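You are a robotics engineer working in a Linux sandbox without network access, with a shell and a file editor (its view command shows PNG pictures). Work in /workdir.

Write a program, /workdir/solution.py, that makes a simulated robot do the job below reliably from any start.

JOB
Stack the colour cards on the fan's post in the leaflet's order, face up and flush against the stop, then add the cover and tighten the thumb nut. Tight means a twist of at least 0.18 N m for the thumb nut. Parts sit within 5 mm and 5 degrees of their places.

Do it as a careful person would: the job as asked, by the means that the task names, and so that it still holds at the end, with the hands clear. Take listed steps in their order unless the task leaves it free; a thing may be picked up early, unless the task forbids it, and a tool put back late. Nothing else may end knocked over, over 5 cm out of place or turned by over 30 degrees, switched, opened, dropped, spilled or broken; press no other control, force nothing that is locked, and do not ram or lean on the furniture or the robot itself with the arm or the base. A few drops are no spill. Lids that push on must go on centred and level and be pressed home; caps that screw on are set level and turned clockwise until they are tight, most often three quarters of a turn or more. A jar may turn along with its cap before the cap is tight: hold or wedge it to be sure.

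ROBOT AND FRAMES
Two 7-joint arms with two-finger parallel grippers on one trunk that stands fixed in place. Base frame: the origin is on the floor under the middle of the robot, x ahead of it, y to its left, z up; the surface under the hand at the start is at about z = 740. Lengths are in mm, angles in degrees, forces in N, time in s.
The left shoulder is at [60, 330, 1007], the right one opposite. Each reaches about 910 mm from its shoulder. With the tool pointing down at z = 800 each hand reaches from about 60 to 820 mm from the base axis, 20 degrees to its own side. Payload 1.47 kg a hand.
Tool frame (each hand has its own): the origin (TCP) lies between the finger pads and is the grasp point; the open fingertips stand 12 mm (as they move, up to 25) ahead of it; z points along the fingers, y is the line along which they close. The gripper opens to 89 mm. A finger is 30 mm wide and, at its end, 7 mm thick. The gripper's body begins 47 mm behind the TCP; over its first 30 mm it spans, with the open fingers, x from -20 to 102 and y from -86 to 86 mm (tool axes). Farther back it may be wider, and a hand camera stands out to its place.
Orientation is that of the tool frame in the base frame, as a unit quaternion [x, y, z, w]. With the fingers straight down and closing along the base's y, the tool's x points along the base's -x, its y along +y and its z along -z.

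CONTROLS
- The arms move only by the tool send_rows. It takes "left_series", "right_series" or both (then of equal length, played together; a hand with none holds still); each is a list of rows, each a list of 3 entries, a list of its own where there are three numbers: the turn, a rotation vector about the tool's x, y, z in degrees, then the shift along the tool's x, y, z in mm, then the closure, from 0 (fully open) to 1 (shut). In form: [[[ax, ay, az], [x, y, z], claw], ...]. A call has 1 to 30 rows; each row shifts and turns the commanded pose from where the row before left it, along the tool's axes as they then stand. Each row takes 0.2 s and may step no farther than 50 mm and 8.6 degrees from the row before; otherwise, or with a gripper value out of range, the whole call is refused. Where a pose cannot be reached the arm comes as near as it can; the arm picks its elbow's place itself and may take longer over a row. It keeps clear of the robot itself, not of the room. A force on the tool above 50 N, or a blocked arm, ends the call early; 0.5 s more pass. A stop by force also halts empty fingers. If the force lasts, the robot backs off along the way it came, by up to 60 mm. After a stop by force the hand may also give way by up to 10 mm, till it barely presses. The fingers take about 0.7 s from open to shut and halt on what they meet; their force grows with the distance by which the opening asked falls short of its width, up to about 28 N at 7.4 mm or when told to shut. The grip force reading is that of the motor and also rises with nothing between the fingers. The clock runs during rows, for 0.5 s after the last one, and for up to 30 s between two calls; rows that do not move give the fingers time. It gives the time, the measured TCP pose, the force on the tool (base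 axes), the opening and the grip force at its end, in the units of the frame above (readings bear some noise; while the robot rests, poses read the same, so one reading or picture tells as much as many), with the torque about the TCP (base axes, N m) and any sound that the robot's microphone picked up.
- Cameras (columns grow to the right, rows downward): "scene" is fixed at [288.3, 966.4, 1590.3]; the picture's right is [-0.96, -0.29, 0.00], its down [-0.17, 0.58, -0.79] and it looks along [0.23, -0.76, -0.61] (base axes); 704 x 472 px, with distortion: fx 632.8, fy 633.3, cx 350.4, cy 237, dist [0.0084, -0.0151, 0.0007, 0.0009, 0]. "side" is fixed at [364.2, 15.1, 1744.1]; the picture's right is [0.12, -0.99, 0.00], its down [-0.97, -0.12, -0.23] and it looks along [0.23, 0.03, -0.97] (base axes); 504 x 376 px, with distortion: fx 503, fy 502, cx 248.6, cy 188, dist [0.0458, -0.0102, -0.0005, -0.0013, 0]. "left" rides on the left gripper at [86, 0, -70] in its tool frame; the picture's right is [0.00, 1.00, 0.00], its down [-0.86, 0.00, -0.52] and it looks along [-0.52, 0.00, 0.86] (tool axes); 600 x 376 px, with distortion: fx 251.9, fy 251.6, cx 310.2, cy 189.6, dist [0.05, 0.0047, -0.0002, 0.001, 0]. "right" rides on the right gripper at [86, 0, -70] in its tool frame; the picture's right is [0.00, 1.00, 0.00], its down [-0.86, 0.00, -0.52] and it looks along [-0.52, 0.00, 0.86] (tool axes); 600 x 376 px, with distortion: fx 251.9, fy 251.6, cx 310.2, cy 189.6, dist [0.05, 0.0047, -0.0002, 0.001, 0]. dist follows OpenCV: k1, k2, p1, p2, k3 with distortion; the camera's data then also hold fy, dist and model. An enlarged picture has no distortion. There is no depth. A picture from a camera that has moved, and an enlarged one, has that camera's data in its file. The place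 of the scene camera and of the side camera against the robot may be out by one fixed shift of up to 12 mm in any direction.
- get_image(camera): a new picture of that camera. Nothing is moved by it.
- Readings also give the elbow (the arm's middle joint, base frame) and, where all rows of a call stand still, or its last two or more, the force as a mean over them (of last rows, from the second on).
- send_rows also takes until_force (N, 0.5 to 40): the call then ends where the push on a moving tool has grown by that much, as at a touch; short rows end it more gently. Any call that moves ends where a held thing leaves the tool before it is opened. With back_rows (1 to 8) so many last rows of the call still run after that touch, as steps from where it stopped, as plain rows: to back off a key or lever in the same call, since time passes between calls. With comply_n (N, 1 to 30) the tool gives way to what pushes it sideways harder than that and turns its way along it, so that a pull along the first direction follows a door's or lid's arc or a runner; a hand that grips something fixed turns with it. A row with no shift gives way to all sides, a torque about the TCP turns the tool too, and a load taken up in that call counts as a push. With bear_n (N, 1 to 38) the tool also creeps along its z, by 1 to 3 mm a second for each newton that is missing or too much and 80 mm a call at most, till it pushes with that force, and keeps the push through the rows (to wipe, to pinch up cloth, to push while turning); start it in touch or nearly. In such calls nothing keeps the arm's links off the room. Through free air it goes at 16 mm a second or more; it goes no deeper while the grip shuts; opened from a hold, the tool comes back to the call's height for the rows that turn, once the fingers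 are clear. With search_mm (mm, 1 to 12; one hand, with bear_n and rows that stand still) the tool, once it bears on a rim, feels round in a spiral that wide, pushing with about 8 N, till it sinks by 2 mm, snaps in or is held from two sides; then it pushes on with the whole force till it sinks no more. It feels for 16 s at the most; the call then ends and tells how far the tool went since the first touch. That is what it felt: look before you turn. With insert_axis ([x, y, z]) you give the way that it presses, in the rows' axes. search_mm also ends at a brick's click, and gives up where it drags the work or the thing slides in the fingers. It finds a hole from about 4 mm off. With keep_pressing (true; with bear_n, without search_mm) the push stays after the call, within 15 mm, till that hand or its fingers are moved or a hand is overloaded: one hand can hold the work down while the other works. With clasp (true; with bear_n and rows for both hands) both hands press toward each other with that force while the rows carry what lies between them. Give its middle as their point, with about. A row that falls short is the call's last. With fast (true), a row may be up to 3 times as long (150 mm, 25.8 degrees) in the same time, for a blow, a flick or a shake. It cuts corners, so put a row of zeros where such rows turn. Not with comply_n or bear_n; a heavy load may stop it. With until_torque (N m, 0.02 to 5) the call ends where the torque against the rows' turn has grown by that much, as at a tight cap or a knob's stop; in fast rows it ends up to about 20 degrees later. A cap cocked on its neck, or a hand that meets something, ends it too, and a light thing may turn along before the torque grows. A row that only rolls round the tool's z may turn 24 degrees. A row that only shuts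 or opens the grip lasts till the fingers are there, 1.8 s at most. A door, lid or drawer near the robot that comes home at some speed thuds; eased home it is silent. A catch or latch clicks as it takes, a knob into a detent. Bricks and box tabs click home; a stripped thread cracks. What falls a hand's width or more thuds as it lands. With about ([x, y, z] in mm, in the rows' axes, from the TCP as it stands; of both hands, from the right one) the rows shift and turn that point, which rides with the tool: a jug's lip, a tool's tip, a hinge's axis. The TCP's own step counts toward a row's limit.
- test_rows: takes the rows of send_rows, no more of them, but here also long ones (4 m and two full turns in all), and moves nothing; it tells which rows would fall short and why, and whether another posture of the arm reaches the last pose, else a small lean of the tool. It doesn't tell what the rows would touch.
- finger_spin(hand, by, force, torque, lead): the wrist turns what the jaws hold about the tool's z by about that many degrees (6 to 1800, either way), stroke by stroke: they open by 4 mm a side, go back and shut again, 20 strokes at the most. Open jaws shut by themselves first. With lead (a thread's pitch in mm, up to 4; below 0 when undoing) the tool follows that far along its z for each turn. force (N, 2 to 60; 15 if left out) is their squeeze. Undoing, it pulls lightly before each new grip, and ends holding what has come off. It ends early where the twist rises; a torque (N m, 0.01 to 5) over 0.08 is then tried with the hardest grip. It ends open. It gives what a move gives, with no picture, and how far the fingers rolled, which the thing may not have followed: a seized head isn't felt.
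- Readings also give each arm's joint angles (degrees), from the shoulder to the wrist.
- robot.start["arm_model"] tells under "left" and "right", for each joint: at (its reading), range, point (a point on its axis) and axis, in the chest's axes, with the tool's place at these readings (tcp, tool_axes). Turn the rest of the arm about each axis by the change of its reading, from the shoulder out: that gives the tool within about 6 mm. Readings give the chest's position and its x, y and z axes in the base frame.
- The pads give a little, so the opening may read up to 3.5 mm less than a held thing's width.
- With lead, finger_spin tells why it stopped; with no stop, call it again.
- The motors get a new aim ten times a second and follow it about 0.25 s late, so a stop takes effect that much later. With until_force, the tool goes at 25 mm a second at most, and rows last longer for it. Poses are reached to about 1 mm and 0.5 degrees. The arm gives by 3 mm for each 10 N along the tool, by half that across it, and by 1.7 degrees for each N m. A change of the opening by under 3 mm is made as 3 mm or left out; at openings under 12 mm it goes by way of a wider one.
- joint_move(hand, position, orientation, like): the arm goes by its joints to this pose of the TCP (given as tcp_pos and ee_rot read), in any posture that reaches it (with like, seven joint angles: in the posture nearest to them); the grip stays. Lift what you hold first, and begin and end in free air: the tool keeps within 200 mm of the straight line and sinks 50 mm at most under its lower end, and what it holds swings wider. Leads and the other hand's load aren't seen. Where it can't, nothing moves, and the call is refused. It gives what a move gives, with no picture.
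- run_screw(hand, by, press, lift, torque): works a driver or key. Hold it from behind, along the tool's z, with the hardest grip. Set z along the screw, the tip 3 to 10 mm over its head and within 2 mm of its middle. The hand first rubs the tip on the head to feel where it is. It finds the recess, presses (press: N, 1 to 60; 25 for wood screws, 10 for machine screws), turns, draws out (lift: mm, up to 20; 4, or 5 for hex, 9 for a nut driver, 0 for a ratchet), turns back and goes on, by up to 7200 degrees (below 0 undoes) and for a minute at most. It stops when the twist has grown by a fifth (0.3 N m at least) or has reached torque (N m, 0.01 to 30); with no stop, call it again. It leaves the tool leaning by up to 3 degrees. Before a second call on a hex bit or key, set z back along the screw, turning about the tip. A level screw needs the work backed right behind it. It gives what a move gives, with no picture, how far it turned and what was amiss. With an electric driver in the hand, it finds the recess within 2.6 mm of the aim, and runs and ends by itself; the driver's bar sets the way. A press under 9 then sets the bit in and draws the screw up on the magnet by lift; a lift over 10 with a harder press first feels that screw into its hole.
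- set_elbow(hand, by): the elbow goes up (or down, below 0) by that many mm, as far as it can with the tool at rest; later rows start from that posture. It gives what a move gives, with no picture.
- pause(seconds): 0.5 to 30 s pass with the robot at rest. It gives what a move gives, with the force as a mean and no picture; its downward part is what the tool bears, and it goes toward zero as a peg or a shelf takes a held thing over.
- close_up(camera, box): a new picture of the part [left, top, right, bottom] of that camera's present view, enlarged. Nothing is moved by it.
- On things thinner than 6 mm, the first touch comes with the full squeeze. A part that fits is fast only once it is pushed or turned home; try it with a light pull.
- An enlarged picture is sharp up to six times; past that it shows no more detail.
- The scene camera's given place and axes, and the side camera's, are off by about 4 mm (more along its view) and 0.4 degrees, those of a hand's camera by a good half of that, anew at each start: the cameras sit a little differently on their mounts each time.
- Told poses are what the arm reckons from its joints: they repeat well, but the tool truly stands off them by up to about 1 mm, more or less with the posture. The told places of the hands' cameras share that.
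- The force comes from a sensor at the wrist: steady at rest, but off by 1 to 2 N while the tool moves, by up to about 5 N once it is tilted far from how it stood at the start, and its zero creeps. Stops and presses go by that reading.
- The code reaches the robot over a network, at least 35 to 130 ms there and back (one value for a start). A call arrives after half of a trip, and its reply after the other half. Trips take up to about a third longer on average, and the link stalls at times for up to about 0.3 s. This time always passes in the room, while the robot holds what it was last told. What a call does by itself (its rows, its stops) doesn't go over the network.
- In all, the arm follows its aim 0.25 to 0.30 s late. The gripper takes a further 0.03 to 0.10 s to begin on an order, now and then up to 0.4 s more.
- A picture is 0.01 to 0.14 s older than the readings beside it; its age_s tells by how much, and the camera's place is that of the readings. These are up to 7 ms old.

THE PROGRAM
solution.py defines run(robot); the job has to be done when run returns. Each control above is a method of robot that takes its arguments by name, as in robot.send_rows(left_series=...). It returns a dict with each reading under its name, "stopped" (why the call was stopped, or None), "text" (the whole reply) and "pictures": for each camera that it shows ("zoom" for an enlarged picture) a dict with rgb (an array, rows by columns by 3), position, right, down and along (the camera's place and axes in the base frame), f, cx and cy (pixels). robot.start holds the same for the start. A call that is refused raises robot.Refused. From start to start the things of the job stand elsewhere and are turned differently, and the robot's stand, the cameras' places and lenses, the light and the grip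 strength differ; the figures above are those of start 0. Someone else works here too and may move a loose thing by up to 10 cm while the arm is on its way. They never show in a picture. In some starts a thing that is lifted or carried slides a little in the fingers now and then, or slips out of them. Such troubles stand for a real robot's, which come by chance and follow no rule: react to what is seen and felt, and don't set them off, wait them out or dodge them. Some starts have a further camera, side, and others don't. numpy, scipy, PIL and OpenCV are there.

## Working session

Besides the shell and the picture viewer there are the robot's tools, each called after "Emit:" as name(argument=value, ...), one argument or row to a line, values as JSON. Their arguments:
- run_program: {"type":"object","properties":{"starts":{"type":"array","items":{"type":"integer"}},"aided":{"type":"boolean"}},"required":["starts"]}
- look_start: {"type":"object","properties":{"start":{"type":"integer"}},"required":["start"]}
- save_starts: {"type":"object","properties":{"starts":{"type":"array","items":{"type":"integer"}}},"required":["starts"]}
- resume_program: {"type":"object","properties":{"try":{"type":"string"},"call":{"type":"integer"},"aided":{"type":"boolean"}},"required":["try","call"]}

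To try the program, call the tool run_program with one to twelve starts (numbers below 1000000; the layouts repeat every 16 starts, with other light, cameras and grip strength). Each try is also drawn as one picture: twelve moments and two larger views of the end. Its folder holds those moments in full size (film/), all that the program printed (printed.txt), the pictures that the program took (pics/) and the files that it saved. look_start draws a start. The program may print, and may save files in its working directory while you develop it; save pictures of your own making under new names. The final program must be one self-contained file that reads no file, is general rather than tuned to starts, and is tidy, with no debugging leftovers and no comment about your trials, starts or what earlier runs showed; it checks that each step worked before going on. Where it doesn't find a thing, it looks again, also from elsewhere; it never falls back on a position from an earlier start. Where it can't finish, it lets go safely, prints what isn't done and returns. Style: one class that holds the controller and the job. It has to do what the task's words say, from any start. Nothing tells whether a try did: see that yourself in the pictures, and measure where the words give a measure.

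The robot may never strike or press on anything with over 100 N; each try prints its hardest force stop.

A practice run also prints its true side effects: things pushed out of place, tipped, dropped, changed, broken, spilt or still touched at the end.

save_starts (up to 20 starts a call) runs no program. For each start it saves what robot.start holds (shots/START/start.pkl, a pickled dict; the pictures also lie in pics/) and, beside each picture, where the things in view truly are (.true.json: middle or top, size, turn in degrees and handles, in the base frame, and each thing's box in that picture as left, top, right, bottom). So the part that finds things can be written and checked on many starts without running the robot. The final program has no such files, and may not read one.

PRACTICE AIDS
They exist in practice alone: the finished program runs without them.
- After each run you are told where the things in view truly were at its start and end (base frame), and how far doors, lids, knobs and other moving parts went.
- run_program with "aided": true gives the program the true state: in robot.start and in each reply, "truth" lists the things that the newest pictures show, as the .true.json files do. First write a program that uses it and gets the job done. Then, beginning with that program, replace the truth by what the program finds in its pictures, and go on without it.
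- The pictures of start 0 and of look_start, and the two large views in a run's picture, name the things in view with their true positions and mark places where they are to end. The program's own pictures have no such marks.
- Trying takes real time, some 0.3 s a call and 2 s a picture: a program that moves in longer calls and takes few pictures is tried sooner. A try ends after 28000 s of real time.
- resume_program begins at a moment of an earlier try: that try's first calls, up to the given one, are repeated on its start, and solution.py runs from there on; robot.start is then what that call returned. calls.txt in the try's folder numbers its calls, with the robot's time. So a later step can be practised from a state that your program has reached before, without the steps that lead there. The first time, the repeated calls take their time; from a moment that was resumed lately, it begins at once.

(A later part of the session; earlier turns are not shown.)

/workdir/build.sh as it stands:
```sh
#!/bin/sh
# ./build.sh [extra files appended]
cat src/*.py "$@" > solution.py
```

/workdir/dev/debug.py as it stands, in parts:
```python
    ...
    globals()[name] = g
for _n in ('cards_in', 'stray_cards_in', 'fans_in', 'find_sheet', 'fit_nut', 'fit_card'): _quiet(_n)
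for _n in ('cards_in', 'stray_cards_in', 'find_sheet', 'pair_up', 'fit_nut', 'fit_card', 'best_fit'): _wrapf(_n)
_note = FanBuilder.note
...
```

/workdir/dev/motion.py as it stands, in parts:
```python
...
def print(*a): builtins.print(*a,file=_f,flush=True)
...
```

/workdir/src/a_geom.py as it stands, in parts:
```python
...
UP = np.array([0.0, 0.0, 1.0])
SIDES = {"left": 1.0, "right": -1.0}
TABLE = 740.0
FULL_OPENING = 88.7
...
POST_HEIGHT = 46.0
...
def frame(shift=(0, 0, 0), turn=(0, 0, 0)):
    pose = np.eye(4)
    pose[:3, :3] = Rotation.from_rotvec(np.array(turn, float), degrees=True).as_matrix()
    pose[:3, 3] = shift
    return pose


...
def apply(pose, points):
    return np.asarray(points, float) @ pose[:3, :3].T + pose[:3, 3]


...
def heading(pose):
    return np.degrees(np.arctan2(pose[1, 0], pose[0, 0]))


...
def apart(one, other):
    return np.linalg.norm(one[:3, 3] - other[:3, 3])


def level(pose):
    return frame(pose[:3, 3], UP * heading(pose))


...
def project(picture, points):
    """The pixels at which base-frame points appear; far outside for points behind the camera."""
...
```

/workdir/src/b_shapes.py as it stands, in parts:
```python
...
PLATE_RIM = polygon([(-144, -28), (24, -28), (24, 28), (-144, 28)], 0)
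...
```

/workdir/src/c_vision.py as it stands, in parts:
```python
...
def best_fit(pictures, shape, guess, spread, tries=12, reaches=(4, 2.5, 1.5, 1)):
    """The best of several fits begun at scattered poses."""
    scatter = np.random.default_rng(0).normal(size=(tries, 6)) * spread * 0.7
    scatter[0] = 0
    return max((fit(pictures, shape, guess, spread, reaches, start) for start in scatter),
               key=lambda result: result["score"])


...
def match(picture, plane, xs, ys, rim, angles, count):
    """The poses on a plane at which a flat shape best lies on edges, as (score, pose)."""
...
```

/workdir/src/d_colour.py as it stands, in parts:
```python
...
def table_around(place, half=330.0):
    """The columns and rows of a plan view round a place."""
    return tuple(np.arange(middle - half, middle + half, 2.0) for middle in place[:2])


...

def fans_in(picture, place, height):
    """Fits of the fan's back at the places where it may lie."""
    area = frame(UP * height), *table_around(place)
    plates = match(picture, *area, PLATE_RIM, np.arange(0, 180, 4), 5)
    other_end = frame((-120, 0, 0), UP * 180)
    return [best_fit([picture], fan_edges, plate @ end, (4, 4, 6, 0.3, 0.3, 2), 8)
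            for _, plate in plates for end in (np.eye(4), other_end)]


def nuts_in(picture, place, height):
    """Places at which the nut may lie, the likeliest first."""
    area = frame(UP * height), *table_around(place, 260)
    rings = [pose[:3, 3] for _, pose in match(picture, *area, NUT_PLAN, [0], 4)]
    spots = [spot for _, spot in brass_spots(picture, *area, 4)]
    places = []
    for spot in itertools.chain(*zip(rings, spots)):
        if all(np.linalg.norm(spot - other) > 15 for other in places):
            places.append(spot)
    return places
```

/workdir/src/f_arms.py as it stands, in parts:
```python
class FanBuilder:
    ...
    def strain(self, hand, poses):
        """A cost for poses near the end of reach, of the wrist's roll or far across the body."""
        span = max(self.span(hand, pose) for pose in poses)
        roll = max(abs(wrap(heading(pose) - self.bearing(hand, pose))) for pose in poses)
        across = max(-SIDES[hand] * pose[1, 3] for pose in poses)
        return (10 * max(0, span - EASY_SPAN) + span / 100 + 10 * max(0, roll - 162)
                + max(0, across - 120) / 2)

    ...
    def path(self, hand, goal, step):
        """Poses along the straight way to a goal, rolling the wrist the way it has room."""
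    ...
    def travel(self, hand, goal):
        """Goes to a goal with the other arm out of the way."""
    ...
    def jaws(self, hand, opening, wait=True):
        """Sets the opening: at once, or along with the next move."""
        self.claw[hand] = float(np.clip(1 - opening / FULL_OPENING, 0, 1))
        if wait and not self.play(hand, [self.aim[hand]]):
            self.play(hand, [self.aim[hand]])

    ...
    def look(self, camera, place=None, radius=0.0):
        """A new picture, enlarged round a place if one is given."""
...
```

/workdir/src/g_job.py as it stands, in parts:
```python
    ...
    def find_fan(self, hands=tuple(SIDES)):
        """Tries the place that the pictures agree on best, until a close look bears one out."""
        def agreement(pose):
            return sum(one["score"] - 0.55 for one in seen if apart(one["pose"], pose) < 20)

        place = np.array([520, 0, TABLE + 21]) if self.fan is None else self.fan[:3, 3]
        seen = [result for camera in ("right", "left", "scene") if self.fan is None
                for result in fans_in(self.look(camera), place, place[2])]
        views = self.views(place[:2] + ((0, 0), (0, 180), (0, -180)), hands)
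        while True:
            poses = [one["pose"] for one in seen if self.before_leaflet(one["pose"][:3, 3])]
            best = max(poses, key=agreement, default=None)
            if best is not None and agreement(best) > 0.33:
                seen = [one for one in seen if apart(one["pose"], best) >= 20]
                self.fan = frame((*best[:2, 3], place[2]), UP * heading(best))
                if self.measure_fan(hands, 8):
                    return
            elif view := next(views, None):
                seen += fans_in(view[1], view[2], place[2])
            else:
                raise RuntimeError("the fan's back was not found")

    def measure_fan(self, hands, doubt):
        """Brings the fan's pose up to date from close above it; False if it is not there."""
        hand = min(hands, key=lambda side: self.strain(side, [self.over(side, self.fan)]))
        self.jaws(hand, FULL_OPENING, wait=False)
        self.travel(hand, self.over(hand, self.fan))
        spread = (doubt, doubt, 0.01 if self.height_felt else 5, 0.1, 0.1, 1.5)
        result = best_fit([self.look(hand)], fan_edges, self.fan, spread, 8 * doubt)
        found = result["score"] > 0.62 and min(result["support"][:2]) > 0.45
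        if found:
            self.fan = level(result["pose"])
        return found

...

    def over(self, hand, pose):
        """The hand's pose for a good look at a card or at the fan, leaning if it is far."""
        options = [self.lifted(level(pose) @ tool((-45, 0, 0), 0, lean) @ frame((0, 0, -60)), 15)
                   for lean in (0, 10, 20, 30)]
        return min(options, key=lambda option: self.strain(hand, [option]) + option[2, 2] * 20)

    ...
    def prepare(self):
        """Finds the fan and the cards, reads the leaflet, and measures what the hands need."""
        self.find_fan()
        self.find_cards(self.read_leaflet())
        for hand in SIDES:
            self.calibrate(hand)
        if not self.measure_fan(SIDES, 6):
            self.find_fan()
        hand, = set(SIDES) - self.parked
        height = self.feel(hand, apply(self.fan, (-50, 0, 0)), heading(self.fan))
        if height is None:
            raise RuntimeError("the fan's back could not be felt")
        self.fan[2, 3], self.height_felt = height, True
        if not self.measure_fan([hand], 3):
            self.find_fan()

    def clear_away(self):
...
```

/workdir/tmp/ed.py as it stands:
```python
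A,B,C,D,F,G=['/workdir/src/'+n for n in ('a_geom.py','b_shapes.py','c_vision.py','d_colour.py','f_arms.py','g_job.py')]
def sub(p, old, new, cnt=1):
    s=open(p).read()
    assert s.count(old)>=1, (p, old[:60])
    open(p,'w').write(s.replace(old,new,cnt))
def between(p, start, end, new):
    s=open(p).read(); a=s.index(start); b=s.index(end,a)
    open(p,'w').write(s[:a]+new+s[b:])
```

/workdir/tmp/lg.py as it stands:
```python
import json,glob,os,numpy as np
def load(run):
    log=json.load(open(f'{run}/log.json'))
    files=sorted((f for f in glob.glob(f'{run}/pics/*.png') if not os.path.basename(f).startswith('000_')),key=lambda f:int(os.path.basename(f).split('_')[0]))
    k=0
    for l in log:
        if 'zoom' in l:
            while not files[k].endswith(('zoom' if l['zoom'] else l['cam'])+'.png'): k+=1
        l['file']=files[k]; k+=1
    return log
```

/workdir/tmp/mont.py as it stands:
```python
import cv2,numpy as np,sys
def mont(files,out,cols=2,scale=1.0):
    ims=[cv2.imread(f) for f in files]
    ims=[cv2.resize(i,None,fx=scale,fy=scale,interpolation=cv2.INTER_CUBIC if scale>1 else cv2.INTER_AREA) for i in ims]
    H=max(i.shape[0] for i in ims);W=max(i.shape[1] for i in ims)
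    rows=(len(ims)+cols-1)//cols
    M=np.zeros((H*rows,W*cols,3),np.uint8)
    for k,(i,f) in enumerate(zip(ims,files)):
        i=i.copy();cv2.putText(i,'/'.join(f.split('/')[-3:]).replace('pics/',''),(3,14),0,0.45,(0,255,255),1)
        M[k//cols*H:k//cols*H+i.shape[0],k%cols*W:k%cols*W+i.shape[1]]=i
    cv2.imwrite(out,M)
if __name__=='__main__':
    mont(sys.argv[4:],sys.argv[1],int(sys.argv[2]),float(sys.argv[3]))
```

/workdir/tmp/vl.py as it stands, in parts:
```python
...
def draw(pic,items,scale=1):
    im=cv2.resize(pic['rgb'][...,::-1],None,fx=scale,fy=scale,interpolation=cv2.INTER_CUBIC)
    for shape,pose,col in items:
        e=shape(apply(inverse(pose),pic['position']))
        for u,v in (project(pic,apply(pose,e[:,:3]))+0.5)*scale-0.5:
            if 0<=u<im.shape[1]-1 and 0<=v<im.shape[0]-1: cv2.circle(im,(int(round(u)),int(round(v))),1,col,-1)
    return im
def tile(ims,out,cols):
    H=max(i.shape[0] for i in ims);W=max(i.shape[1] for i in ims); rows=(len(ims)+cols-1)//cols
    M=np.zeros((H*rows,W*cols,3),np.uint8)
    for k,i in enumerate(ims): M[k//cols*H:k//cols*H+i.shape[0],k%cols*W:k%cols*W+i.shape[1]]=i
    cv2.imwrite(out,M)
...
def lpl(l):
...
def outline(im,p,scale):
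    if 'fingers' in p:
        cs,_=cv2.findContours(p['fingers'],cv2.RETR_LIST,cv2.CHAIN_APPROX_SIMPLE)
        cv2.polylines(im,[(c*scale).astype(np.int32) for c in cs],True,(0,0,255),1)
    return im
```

```bash
cd /workdir && cat > tmp/fanv.py <<'EOF'
import sys; sys.path.insert(0,'/workdir/tmp')
from vl import *
ims=[]
for s,i,g in ((73,3,(581.1,76.7,760.3,89.1)),(68,3,(628.6,86.9,762.5,90.3)),(74,15,(531.6,-19.6,760.3,89.8)),(73,7,(581.1,78.7,754.5,90.3))):
    L=load('/workdir/runs/031_start%d'%s); p=lpl(L[i]); P=frame(g[:3],UP*g[3])
    res=best_fit([p],fan_edges,P,(4,4,5,.1,.1,1.5),64); print(s,i,res['score'],res['support'],res['pose'][:3,3])
    c=project(p,apply(P,(-50,0,10))).astype(int)
    for im in (draw(p,[],3),draw(p,[(fan_edges,P,(0,255,0))],3)):
        ims.append(im[max(0,3*c[1]-450):3*c[1]+350,3*c[0]-170:3*c[0]+170])
tile(ims,'tmp/four.png',4)
EOF
python3 tmp/fanv.py
```

```text
73 3 0.729981341216294 [0.83 0.5  0.   0.  ] [580.45  82.   760.53]
68 3 0.7800391657355308 [0.88 0.59 0.   0.  ] [628.42  82.45 761.52]
74 15 0.7596710299829071 [0.82 0.64 0.   0.  ] [531.62 -20.42 760.23]
73 7 0.7292907374820364 [0.73 0.72 0.   0.  ] [581.35  78.66 753.93]
```

View /workdir/tmp/four.png

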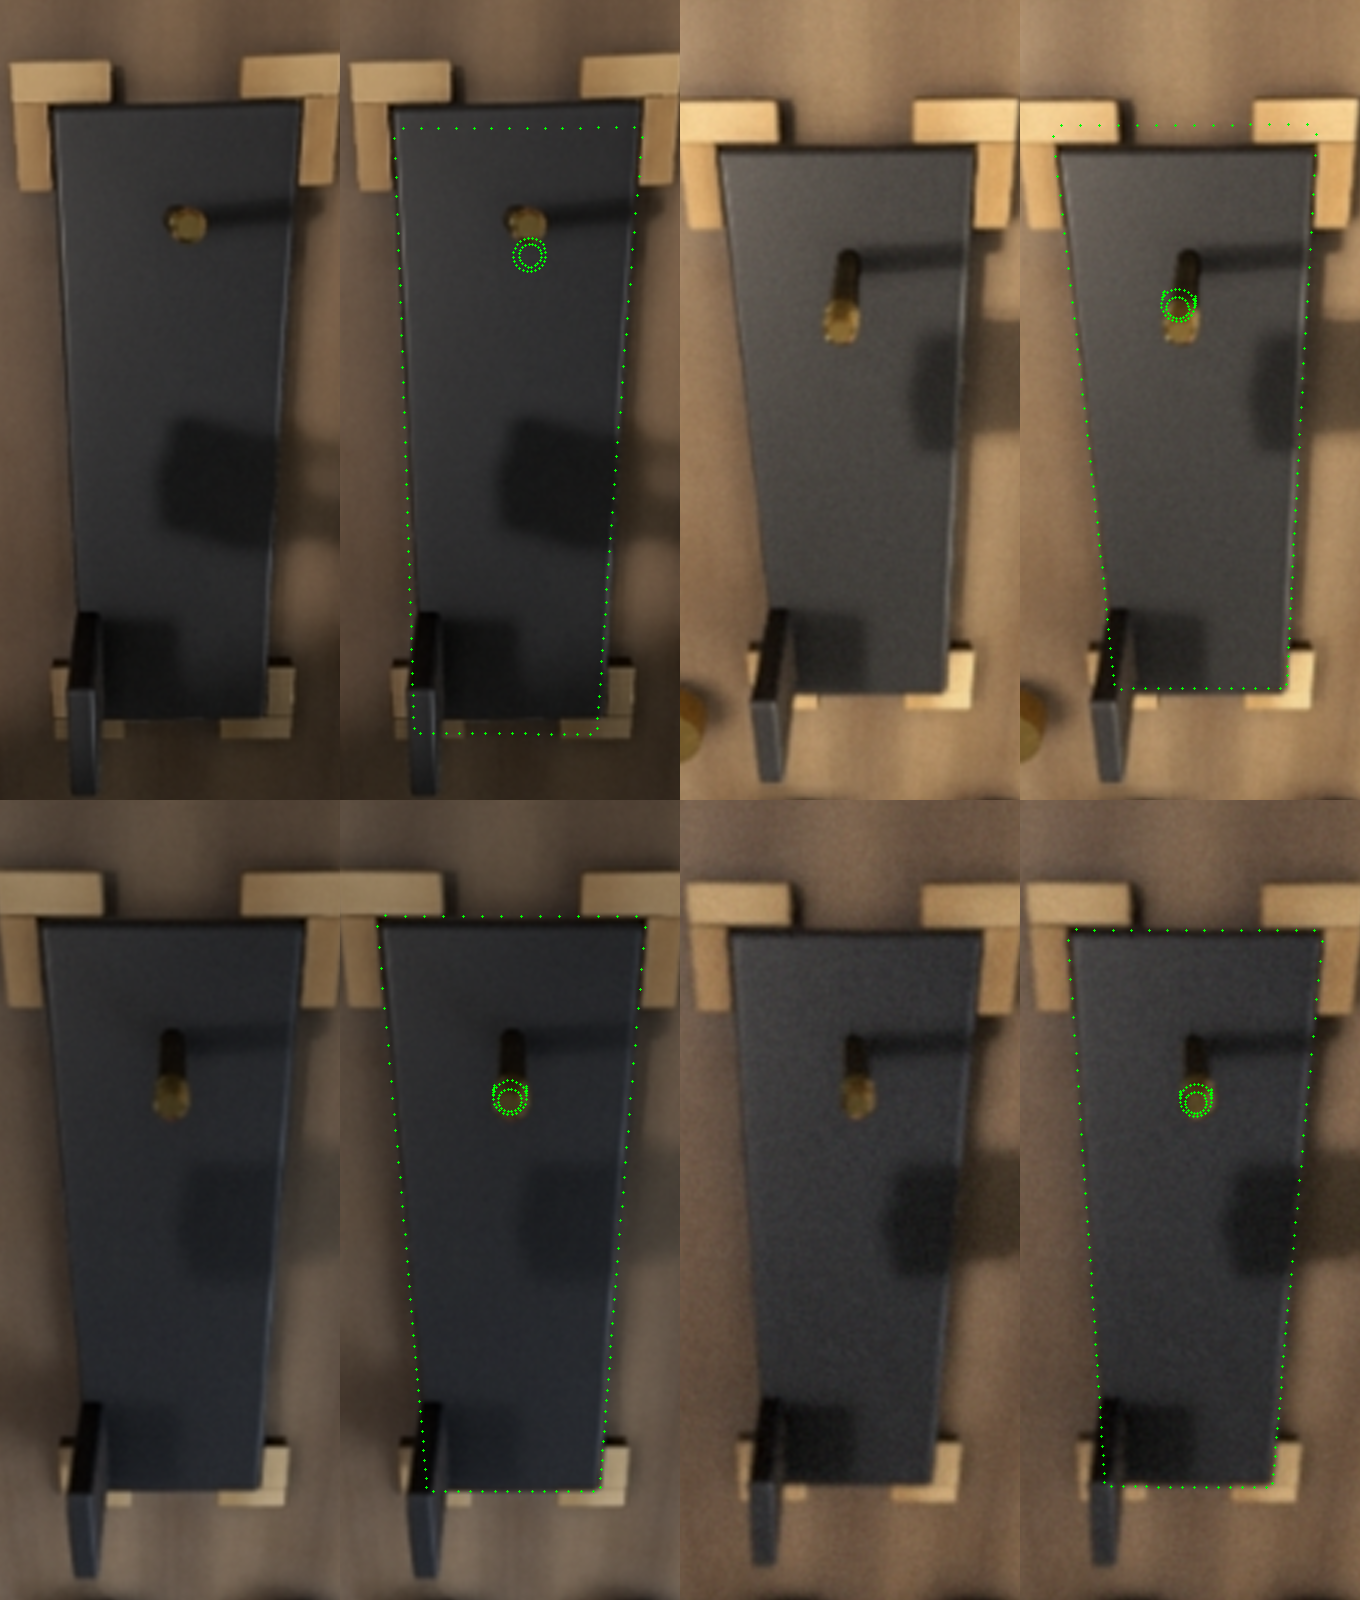

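```bash
cd /workdir && cat > tmp/fanw.py <<'EOF'
import sys,re; sys.path.insert(0,'/workdir/tmp')
from vl import *
rng=np.random.default_rng(1)
out=[]
for r in sorted(glob.glob('/workdir/runs/031_*')):
    L=load(r); T_=open(r+'/out.txt').read().split('\n')
    for n,l in enumerate(T_):
        m=re.search(r'measure_fan.*True fan<(\S+) (\S+) (\S+) h(\S+)',l)
        if not m: continue
        i=int(re.search(r'#(\d+)',T_[n-2]).group(1)); p=lpl(L[i]); x,y,z,h=map(float,m.groups())
        P=frame((x,y,z),UP*h); G=frame((x+rng.normal()*7,y+rng.normal()*7,761),UP*(h+rng.normal()*.5))
        row=[]
        for g in (G,G@frame((-120,0,0),UP*180)):
            a=best_fit([p],fan_edges,g,(8,8,5,.1,.1,1.5),64)
            b=best_fit([p],fan_edges,level(a['pose']),(4,4,5,.1,.1,1.5),32)
            row+=[a['score'],*a['support'][:2],b['score'],*b['support'][:2]]
            if g is G: d=(apart(a['pose'],P),apart(b['pose'],P))
        out.append(row+list(d)); print(r[-2:],i,np.array(out[-1]))
        break
EOF
time python3 tmp/fanw.py
```

```text
64 3 [0.79 0.85 0.64 0.78 0.85 0.61 0.56 0.85 0.   0.58 0.87 0.   0.06 0.16]
65 3 [0.82 0.79 0.91 0.83 0.78 0.93 0.57 0.86 0.02 0.59 0.87 0.02 0.14 0.1 ]
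66 3 [0.74 0.82 0.57 0.72 0.82 0.53 0.55 0.82 0.   0.55 0.83 0.   0.24 0.68]
67 3 [0.7  0.69 0.73 0.73 0.73 0.73 0.55 0.82 0.01 0.55 0.82 0.01 0.71 1.06]
68 9 [0.79 0.88 0.62 0.79 0.88 0.62 0.58 0.87 0.   0.59 0.88 0.   0.09 0.06]
69 3 [0.76 0.83 0.64 0.81 0.81 0.8  0.6  0.87 0.09 0.62 0.88 0.1  0.17 2.64]
70 3 [0.8  0.82 0.77 0.79 0.8  0.77 0.58 0.87 0.02 0.59 0.88 0.02 0.05 0.08]
71 3 [0.74 0.75 0.73 0.79 0.84 0.7  0.57 0.68 0.4  0.59 0.69 0.41 2.36 0.12]
72 3 [ 0.2   0.18  0.29  0.24  0.22  0.29  0.26  0.16  0.46  0.27  0.2   0.43 22.89 22.45]
73 7 [0.68 0.65 0.75 0.71 0.82 0.48 0.55 0.83 0.   0.55 0.83 0.   2.42 0.58]
74 3 [0.45 0.64 0.11 0.63 0.79 0.34 0.28 0.43 0.   0.56 0.85 0.   5.57 2.6 ]
75 3 [0.73 0.77 0.7  0.76 0.81 0.66 0.26 0.39 0.02 0.37 0.57 0.   0.2  0.33]
real	0m11.845s
user	0m11.940s
sys	0m0.064s
```

```bash
cd /workdir && cat > tmp/fanx.py <<'EOF'
import sys,re; sys.path.insert(0,'/workdir/tmp')
from vl import *
OTHER_END=frame((-120, 0, 0), UP * 180)
def fit_fan(picture, guess, lift):
    (_, plate), = match(picture, guess, np.arange(-180, 60, 1.5), np.arange(-64, 64, 1.5), PLATE_RIM, np.arange(-6, 7, 1.5), 1)
    return sorted((best_fit([picture], fan_edges, pose, (4, 4, lift, 0.1, 0.1, 1.5), 32) for pose in (guess, plate, plate @ OTHER_END)),key=lambda r:-r['score'])
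rng=np.random.default_rng(1)
out=[]
for r in sorted(glob.glob('/workdir/runs/031_*')+glob.glob('/workdir/runs/028_*')+glob.glob('/workdir/runs/019_*')):
    L=load(r); T_=open(r+'/out.txt').read().split('\n')
    for n,l in enumerate(T_):
        m=re.search(r'measure_fan.*True fan<(\S+) (\S+) (\S+) h(\S+)',l)
        if not m: continue
        i=int(re.search(r'#(\d+)',T_[n-2]).group(1)); p=lpl(L[i]); x,y,z,h=map(float,m.groups())
        felt='] 3]' in l
        P=frame((x,y,z),UP*h); e=1.5 if felt else 8
        G=frame((x+rng.normal()*e,y+rng.normal()*e,z if felt else 761),UP*(h+rng.normal()*.5))
        rs=fit_fan(p,G,0.01 if felt else 5); a=rs[0]; w=[q for q in rs if apart(q['pose'],P)>60]
        out.append([a['score'],*a['support'][:2],apart(a['pose'],P),abs(heading(a['pose'])-h),a['score']-(w[0]['score'] if w else 0),felt])
        if a['score']<0.68 or a['support'][1]<0.5 or out[-1][3]>2: print(r[-11:],i,np.array(out[-1]))
out=np.array(out); print(len(out)); print(np.percentile(out,[0,5,50,95,100],axis=0))
EOF
time python3 tmp/fanx.py
```

```text
019_start35 16 [0.65 0.69 0.57 0.08 0.09 0.17 1.  ]
019_start43 22 [0.73 0.71 0.77 5.6  0.95 0.15 0.  ]
028_start50 15 [0.67 0.64 0.73 0.29 0.08 0.15 0.  ]
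028_start50 16 [0.65 0.63 0.7  0.15 0.13 0.23 1.  ]
028_start52 16 [0.68 0.67 0.7  0.26 0.06 0.17 1.  ]
028_start53 3 [0.67 0.75 0.54 0.27 0.17 0.18 0.  ]
028_start53 15 [0.68 0.85 0.38 2.11 0.02 0.17 0.  ]
028_start53 16 [0.66 0.65 0.68 1.63 0.02 0.2  1.  ]
028_start60 15 [0.75 0.68 0.88 8.15 0.22 0.21 0.  ]
028_start62 16 [0.77 0.8  0.73 5.01 0.25 0.18 0.  ]
028_start63 3 [0.67 0.74 0.52 4.11 0.17 0.19 0.  ]
028_start63 19 [0.63 0.62 0.66 0.27 0.1  0.2  1.  ]
031_start69 3 [0.77 0.83 0.69 3.28 0.06 0.23 0.  ]
031_start73 7 [0.64 0.69 0.58 2.72 0.16 0.18 0.  ]
031_start73 20 [0.66 0.7  0.59 1.7  0.1  0.19 1.  ]
102
[[0.63 0.61 0.38 0.01 0.   0.13 0.  ]
 [0.66 0.67 0.54 0.03 0.   0.15 0.  ]
 [0.77 0.8  0.71 0.2  0.04 0.21 0.  ]
 [0.83 0.88 0.88 2.69 0.25 0.27 1.  ]
 [0.89 0.92 0.91 8.15 0.97 0.34 1.  ]]
real	0m54.163s
user	0m53.874s
sys	0m0.188s
```

```bash
cd /workdir && grep -h "measure_fan.*\] 6\] -> True\|measure_fan.*} 6\] -> True" runs/0{19,28,31}_*/out.txt | sed 's/.*fan<//' | awk '{print $3}' | sort -n | tr '\n' ' '; echo; grep -h "measure_fan.*8\] -> True" runs/0{19,28,31}_*/out.txt | sed 's/.*fan<//' | awk '{print $3}' | sort -n | tr '\n' ' '; echo; grep "measure_fan" runs/028_start60/out.txt runs/019_start43/out.txt runs/028_start62/out.txt | cut -c1-200; grep -h "^ *feel" runs/031_*/out.txt | cut -c1-100 | awk 'NR%3==0'
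```

```text
753.8 754.4 754.6 757.3 758.1 758.2 758.3 758.4 758.5 758.6 758.9 759.1 759.2 759.2 759.2 759.3 759.3 759.3 759.3 759.4 759.5 759.6 759.6 759.6 759.6 759.6 759.7 759.8 760.5 760.6 760.6 
753.3 753.4 754.5 754.9 755.3 755.7 755.9 756.3 756.5 756.8 757.4 757.6 757.8 758.0 758.2 758.2 758.3 758.4 758.6 759.0 759.2 759.2 759.7 759.9 760.3 760.4 761.0 761.0 761.0 761.3 761.4 761.5 761.8 762.5 763.4 763.8 766.4 
runs/028_start60/out.txt:  measure_fan[[left right] 8] -> True fan<527.8 77.1 758.4 h89.9 t0.0> TRUE back [530.0, 20.0, 779.0] y-90.0 t0
runs/028_start60/out.txt: measure_fan[{'left': 1.0, 'right': -1.0} 6] -> True fan<529.3 77.6 754.6 h90.0 t0.0> TRUE back [530.0, 20.0, 779.0] y-90.0 t0
runs/028_start60/out.txt: measure_fan[[left] 3] -> True fan<531.0 79.5 761.0 h90.1 t0.0> TRUE back [531.0, 20.0, 779.0] y-90.0 t0
runs/019_start43/out.txt:  measure_fan[[left right] 8] -> False fan<526.1 -24.8 761.0 h93.1 t0.0> TRUE back [530.0, -80.0, 779.0] y-90.0 t0
runs/019_start43/out.txt:  measure_fan[[left right] 8] -> False fan<528.1 -143.7 761.0 h-89.9 t0.0> TRUE back [530.0, -80.0, 779.0] y-90.0 t0
runs/019_start43/out.txt:  measure_fan[[left right] 8] -> True fan<527.9 -19.6 754.9 h90.0 t0.0> TRUE back [530.0, -80.0, 779.0] y-90.0 t0
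runs/019_start43/out.txt: measure_fan[{'left': 1.0, 'right': -1.0} 6] -> False fan<527.9 -19.6 754.9 h90.0 t0.0> TRUE back [530.0, -80.0, 779.0] y-90.0 t0
runs/019_start43/out.txt:  measure_fan[[left right] 8] -> True fan<529.8 -21.0 756.5 h88.8 t0.0> TRUE back [530.0, -80.0, 779.0] y-90.0 t0
runs/019_start43/out.txt: measure_fan[[right] 3] -> True fan<530.3 -19.1 760.7 h89.6 t0.0> TRUE back [531.0, -79.0, 779.0] y-90.0 t0
runs/028_start62/out.txt:  measure_fan[[left right] 8] -> True fan<629.0 83.4 758.2 h89.8 t0.0> TRUE back [630.0, 20.0, 779.0] y-90.0 t0
runs/028_start62/out.txt: measure_fan[{'left': 1.0, 'right': -1.0} 6] -> True fan<629.6 77.4 754.4 h89.9 t0.0> TRUE back [630.0, 20.0, 779.0] y-90.0 t0
runs/028_start62/out.txt: measure_fan[[left] 3] -> True fan<630.4 79.8 760.9 h90.0 t0.0> TRUE back [630.0, 20.0, 779.0] y-90.0 t0
 feel[left [579.36  29.53 759.27] 90] -> 760.7
 feel[right [529.43 -69.72 759.28] 89.5] -> 760.4
 feel[left [629.25  81.02 759.56] 89.7] -> 760.9
 feel[left [529.44  28.97 758.61] 90] -> 760.8
 feel[left [630.27  30.95 759.22] 90.5] -> 760.8
 feel[left [629.83 127.7  757.33] 90.2] -> 760.7
 feel[left [479.19  80.63 758.41] 90] -> 760.6
 feel[right [629.63 -20.96 758.33] 89.9] -> 759.6
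 feel[left [629.21  30.34 759.23] 90.2] -> 760.9
 feel[left [578.57  30.28 758.07] 90.2] -> 760.6
 feel[right [531.47 -69.77 760.28] 89.8] -> 761.1
 feel[right [530.65 -69.74 759.51] 90.1] -> 760.7
```

```bash
cd /workdir && grep -h -B1 "sight_post" runs/0{19,28,31}_*/out.txt | grep best_fit | sed 's/.*> s//; s/[][]//g; s/v//' | awk '{print $1,$2,$3,$6}' > tmp/sp.txt; python3 -c "
import numpy as np
a=np.loadtxt('tmp/sp.txt'); print(len(a)); print(np.percentile(a,[0,1,5,50,95],axis=0))"; cat > tmp/fany.py <<'EOF'
import sys,re; sys.path.insert(0,'/workdir/tmp')
from vl import *
exec(open('/workdir/tmp/fanx.py').read().split('rng=')[0].split('from vl import *')[1])
rng=np.random.default_rng(1)
out={k:[] for k in range(9)}; fp=[]
for r in sorted(glob.glob('/workdir/runs/031_*')):
    L=load(r); st=pickle.load(open(r+'/state_prepare_0.pkl','rb')); P=st['fan']
    for l in L:
        if l['tag']=='lies_on_stack' and l['stacked'] in (0,2,4,6,8):
            G=frame((*(rng.normal(size=2)*3),0))@P
            a=fit_fan(lpl(l),G,0.01)[0]; out[l['stacked']].append([a['score'],*a['support'][:2],apart(a['pose'],P)])
    for l in [l for l in L if l['tag']=='sight_card'][:18:3]:
        c=st['cards'][l['stacked']]['pose']; a=fit_fan(lpl(l),frame((*c[:2,3],761),UP*heading(c)),5)[0]; fp.append([a['score'],*a['support'][:2]])
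for k,v in out.items():
    if v: print(k+1,np.percentile(v,[0,50,100],axis=0).ravel())
print(np.percentile(fp,[0,50,95,100],axis=0))
EOF
python3 tmp/fany.py
```

```text
328
[[0.56   0.7    0.42   1.    ]
 [0.8381 0.79   0.83   1.    ]
 [0.9    0.83   0.9335 1.    ]
 [0.97   0.96   1.     1.    ]
 [1.     1.     1.     1.    ]]
1 [0.66 0.59 0.61 0.33 0.72 0.71 0.75 1.19 0.79 0.8  0.84 3.05]
3 [0.57 0.54 0.54 0.18 0.62 0.65 0.66 1.16 0.72 0.75 0.79 3.42]
5 [  0.46   0.48   0.23   0.37   0.65   0.62   0.7    0.98   0.7    0.74   0.77 142.34]
7 [0.52 0.44 0.61 0.52 0.64 0.61 0.72 1.03 0.71 0.71 0.78 2.14]
9 [0.54 0.52 0.57 0.23 0.63 0.62 0.64 0.66 0.69 0.7  0.74 2.79]
[[0.33 0.38 0.  ]
 [0.51 0.62 0.03]
 [0.61 0.83 0.53]
 [0.62 0.89 0.72]]
```

```bash
cd /workdir && cat > tmp/fanz.py <<'EOF'
import sys,re; sys.path.insert(0,'/workdir/tmp')
from vl import *
exec(open('/workdir/tmp/fanx.py').read().split('rng=')[0].split('from vl import *')[1])
ims=[]
for r in sorted(glob.glob('/workdir/runs/031_*')):
    L=load(r); st=pickle.load(open(r+'/state_prepare_0.pkl','rb')); P=st['fan']
    for l in [l for l in L if l['tag']=='sight_card'][::2]:
        p=lpl(l); c=st['cards'][l['stacked']]['pose']; a=fit_fan(p,frame((*c[:2,3],761),UP*heading(c)),5)[0]
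        if a['score']>0.55 and a['support'][1]>0.3:
            print(r[-2:],l['stacked'],a['score'],a['support'],a['pose'][:3,3],c[:3,3]); ims.append(draw(p,[(fan_edges,a['pose'],(0,255,0))],1))
tile(ims[:6],'tmp/four.png',2)
EOF
python3 tmp/fanz.py
```

```text
67 6 0.5557573137192888 [0.62 0.48 0.   0.  ] [552.96 314.69 762.15] [504.04 303.58 760.36]
74 4 0.5527378043783538 [0.68 0.37 0.   0.  ] [657.01  79.75 771.82] [650.68 205.18 762.79]
75 6 0.5590930677689444 [0.56 0.61 0.   0.  ] [553.47 214.98 761.87] [504.48 202.06 764.69]
```

View /workdir/tmp/four.png

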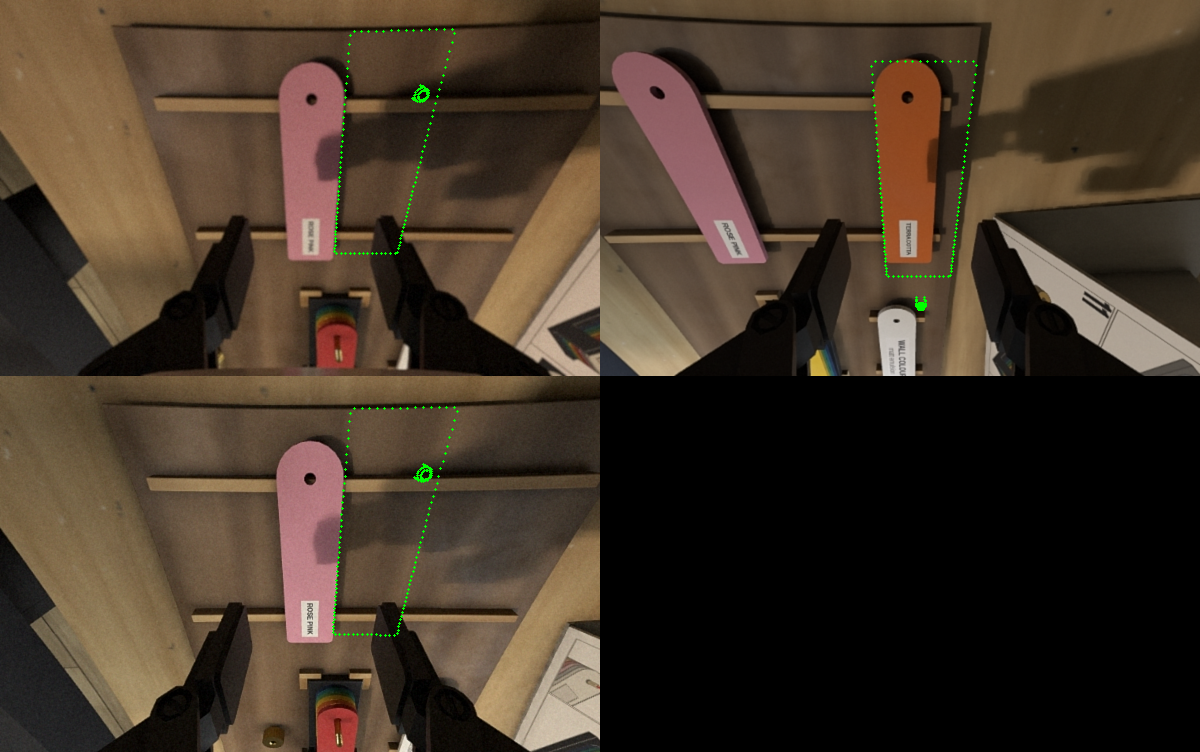

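```bash
cd /workdir && cp -r src tmp/src_031 && cat > tmp/e3.py <<'EOF'
import sys; sys.path.insert(0,'/workdir/tmp')
from ed import *
between(D,'def fans_in','def nuts_in','''def both_ways(plate):
    """The two poses of the fan that share an outline."""
    return plate, plate @ frame((-120, 0, 0), UP * 180)


def fans_in(picture, place, height):
    """Fits of the fan's back at the places where it may lie."""
    area = frame(UP * height), *table_around(place)
    plates = match(picture, *area, PLATE_RIM, np.arange(0, 180, 4), 5)
    return [best_fit([picture], fan_edges, pose, (4, 4, 6, 0.3, 0.3, 2), 8)
            for _, plate in plates for pose in both_ways(plate)]


def fit_fan(picture, guess, lift):
    """The fan's back near a guess, either way round; lift is the doubt of its height."""
    area = guess, np.arange(-180, 60, 1.5), np.arange(-64, 64, 1.5)
    (_, plate), = match(picture, *area, PLATE_RIM, np.arange(-6, 7, 1.5), 1)
    return max((best_fit([picture], fan_edges, pose, (4, 4, lift, 0.1, 0.1, 1.5), 32)
                for pose in (guess, *both_ways(plate))), key=lambda result: result["score"])


''')
sub(G,'''        """Tries the place that the pictures agree on best, until a close look bears one out."""
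''','''        """Looks closely where the fan last was, then where the pictures agree on it best."""
''')
sub(G,'''        place = np.array([520, 0, TABLE + 21])''','''        if self.fan is not None and self.measure_fan(hands):
            return
        place = np.array([520, 0, TABLE + 21])''')
sub(G,'if self.measure_fan(hands, 8):','if self.measure_fan(hands):')
between(G,'    def measure_fan','    def over(','''    def measure_fan(self, hands):
        """Brings the fan's pose up to date from close above it; False if it is not there."""
        hand = min(hands, key=lambda side: self.strain(side, [self.over(side, self.fan)]))
        self.jaws(hand, FULL_OPENING, wait=False)
        self.travel(hand, self.over(hand, self.fan))
        result = fit_fan(self.look(hand), self.fan, 0.01 if self.height_felt else 5)
        found = result["support"][0] > 0.45 and self.post_near(hand, result["pose"]) is not None
        if found:
            self.fan = level(result["pose"])
        return found

    def post_near(self, hand, fan):
        """Where an enlarged picture shows the post to stand, or None if it shows no post."""
        zoom = self.look(hand, apply(fan, UP * POST_HEIGHT), 14)
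        spread = (2, 2, 0.6 if self.height_felt else 4, 0.01, 0.01, 0.01)
        result = best_fit([zoom], post_edges, fan, spread, 24, (2, 1, 0.6, 0.4))
        shown = result["support"][0] > 0.55 and result["score"] > 0.55 and result["in view"] > 0.7
        return result["pose"][:2, 3] if shown else None

    def sight_post(self, hand):
        """Brings the post's place up to date; if it is not seen, the other hand seeks the fan."""
        place = self.post_near(hand, self.fan)
        if place is None:
            self.find_fan([other for other in SIDES if other != hand])
            return False
        self.fan[:2, 3] = place
        return True

''')
sub(G,'''        if not self.measure_fan(SIDES, 6):
            self.find_fan()
''','''        self.find_fan()
''')
sub(G,'''        if not self.measure_fan([hand], 3):
            self.find_fan()
''','''        self.find_fan()
''')
sub('/workdir/dev/debug.py',"'fans_in', 'find_sheet', 'fit_nut', 'fit_card'): _quiet","'fans_in', 'find_sheet', 'fit_nut', 'fit_card', 'fit_fan'): _quiet")
sub('/workdir/dev/debug.py',"'fit_card', 'best_fit'): _wrapf","'fit_card', 'fit_fan', 'best_fit'): _wrapf")
EOF
python3 tmp/e3.py && sed -n 1,60p src/g_job.py && for f in src/*.py; do awk -v f=$f 'length>100{print f":"NR": ("length") "$0}' $f; done; ./build.sh dev/debug.py && python3 -c "import solution" && rm -f out.txt elbows.txt
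```

```text
    # Getting to know the table.

    def find_fan(self, hands=tuple(SIDES)):
        """Looks closely where the fan last was, then where the pictures agree on it best."""
        def agreement(pose):
            return sum(one["score"] - 0.55 for one in seen if apart(one["pose"], pose) < 20)

        if self.fan is not None and self.measure_fan(hands):
            return
        place = np.array([520, 0, TABLE + 21]) if self.fan is None else self.fan[:3, 3]
        seen = [result for camera in ("right", "left", "scene") if self.fan is None
                for result in fans_in(self.look(camera), place, place[2])]
        views = self.views(place[:2] + ((0, 0), (0, 180), (0, -180)), hands)
        while True:
            poses = [one["pose"] for one in seen if self.before_leaflet(one["pose"][:3, 3])]
            best = max(poses, key=agreement, default=None)
            if best is not None and agreement(best) > 0.33:
                seen = [one for one in seen if apart(one["pose"], best) >= 20]
                self.fan = frame((*best[:2, 3], place[2]), UP * heading(best))
                if self.measure_fan(hands):
                    return
            elif view := next(views, None):
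                seen += fans_in(view[1], view[2], place[2])
            else:
                raise RuntimeError("the fan's back was not found")

    def measure_fan(self, hands):
        """Brings the fan's pose up to date from close above it; False if it is not there."""
        hand = min(hands, key=lambda side: self.strain(side, [self.over(side, self.fan)]))
        self.jaws(hand, FULL_OPENING, wait=False)
        self.travel(hand, self.over(hand, self.fan))
        result = fit_fan(self.look(hand), self.fan, 0.01 if self.height_felt else 5)
        found = result["support"][0] > 0.45 and self.post_near(hand, result["pose"]) is not None
        if found:
            self.fan = level(result["pose"])
        return found

    def post_near(self, hand, fan):
        """Where an enlarged picture shows the post to stand, or None if it shows no post."""
        zoom = self.look(hand, apply(fan, UP * POST_HEIGHT), 14)
        spread = (2, 2, 0.6 if self.height_felt else 4, 0.01, 0.01, 0.01)
        result = best_fit([zoom], post_edges, fan, spread, 24, (2, 1, 0.6, 0.4))
        shown = result["support"][0] > 0.55 and result["score"] > 0.55 and result["in view"] > 0.7
        return result["pose"][:2, 3] if shown else None

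    def sight_post(self, hand):
        """Brings the post's place up to date; if it is not seen, the other hand seeks the fan."""
        place = self.post_near(hand, self.fan)
        if place is None:
            self.find_fan([other for other in SIDES if other != hand])
            return False
        self.fan[:2, 3] = place
        return True

    def over(self, hand, pose):
        """The hand's pose for a good look at a card or at the fan, leaning if it is far."""
        options = [self.lifted(level(pose) @ tool((-45, 0, 0), 0, lean) @ frame((0, 0, -60)), 15)
                   for lean in (0, 10, 20, 30)]
        return min(options, key=lambda option: self.strain(hand, [option]) + option[2, 2] * 20)
```

```bash
cd /workdir && cat > tmp/e4.py <<'EOF'
import sys; sys.path.insert(0,'/workdir/tmp')
from ed import *
sub(G,'''        found = result["support"][0] > 0.45 and self.post_near(hand, result["pose"]) is not None
        if found:
            self.fan = level(result["pose"])
        return found
''','''        place = self.post_near(hand, result["pose"]) if result["support"][0] > 0.45 else None
        if place is not None:
            self.fan = frame((*place, result["pose"][2, 3]), UP * heading(result["pose"]))
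        return place is not None
''')
EOF
python3 tmp/e4.py && ./build.sh dev/debug.py && python3 -c "import solution" && rm -f out.txt elbows.txt
```

```text
(no output)
```

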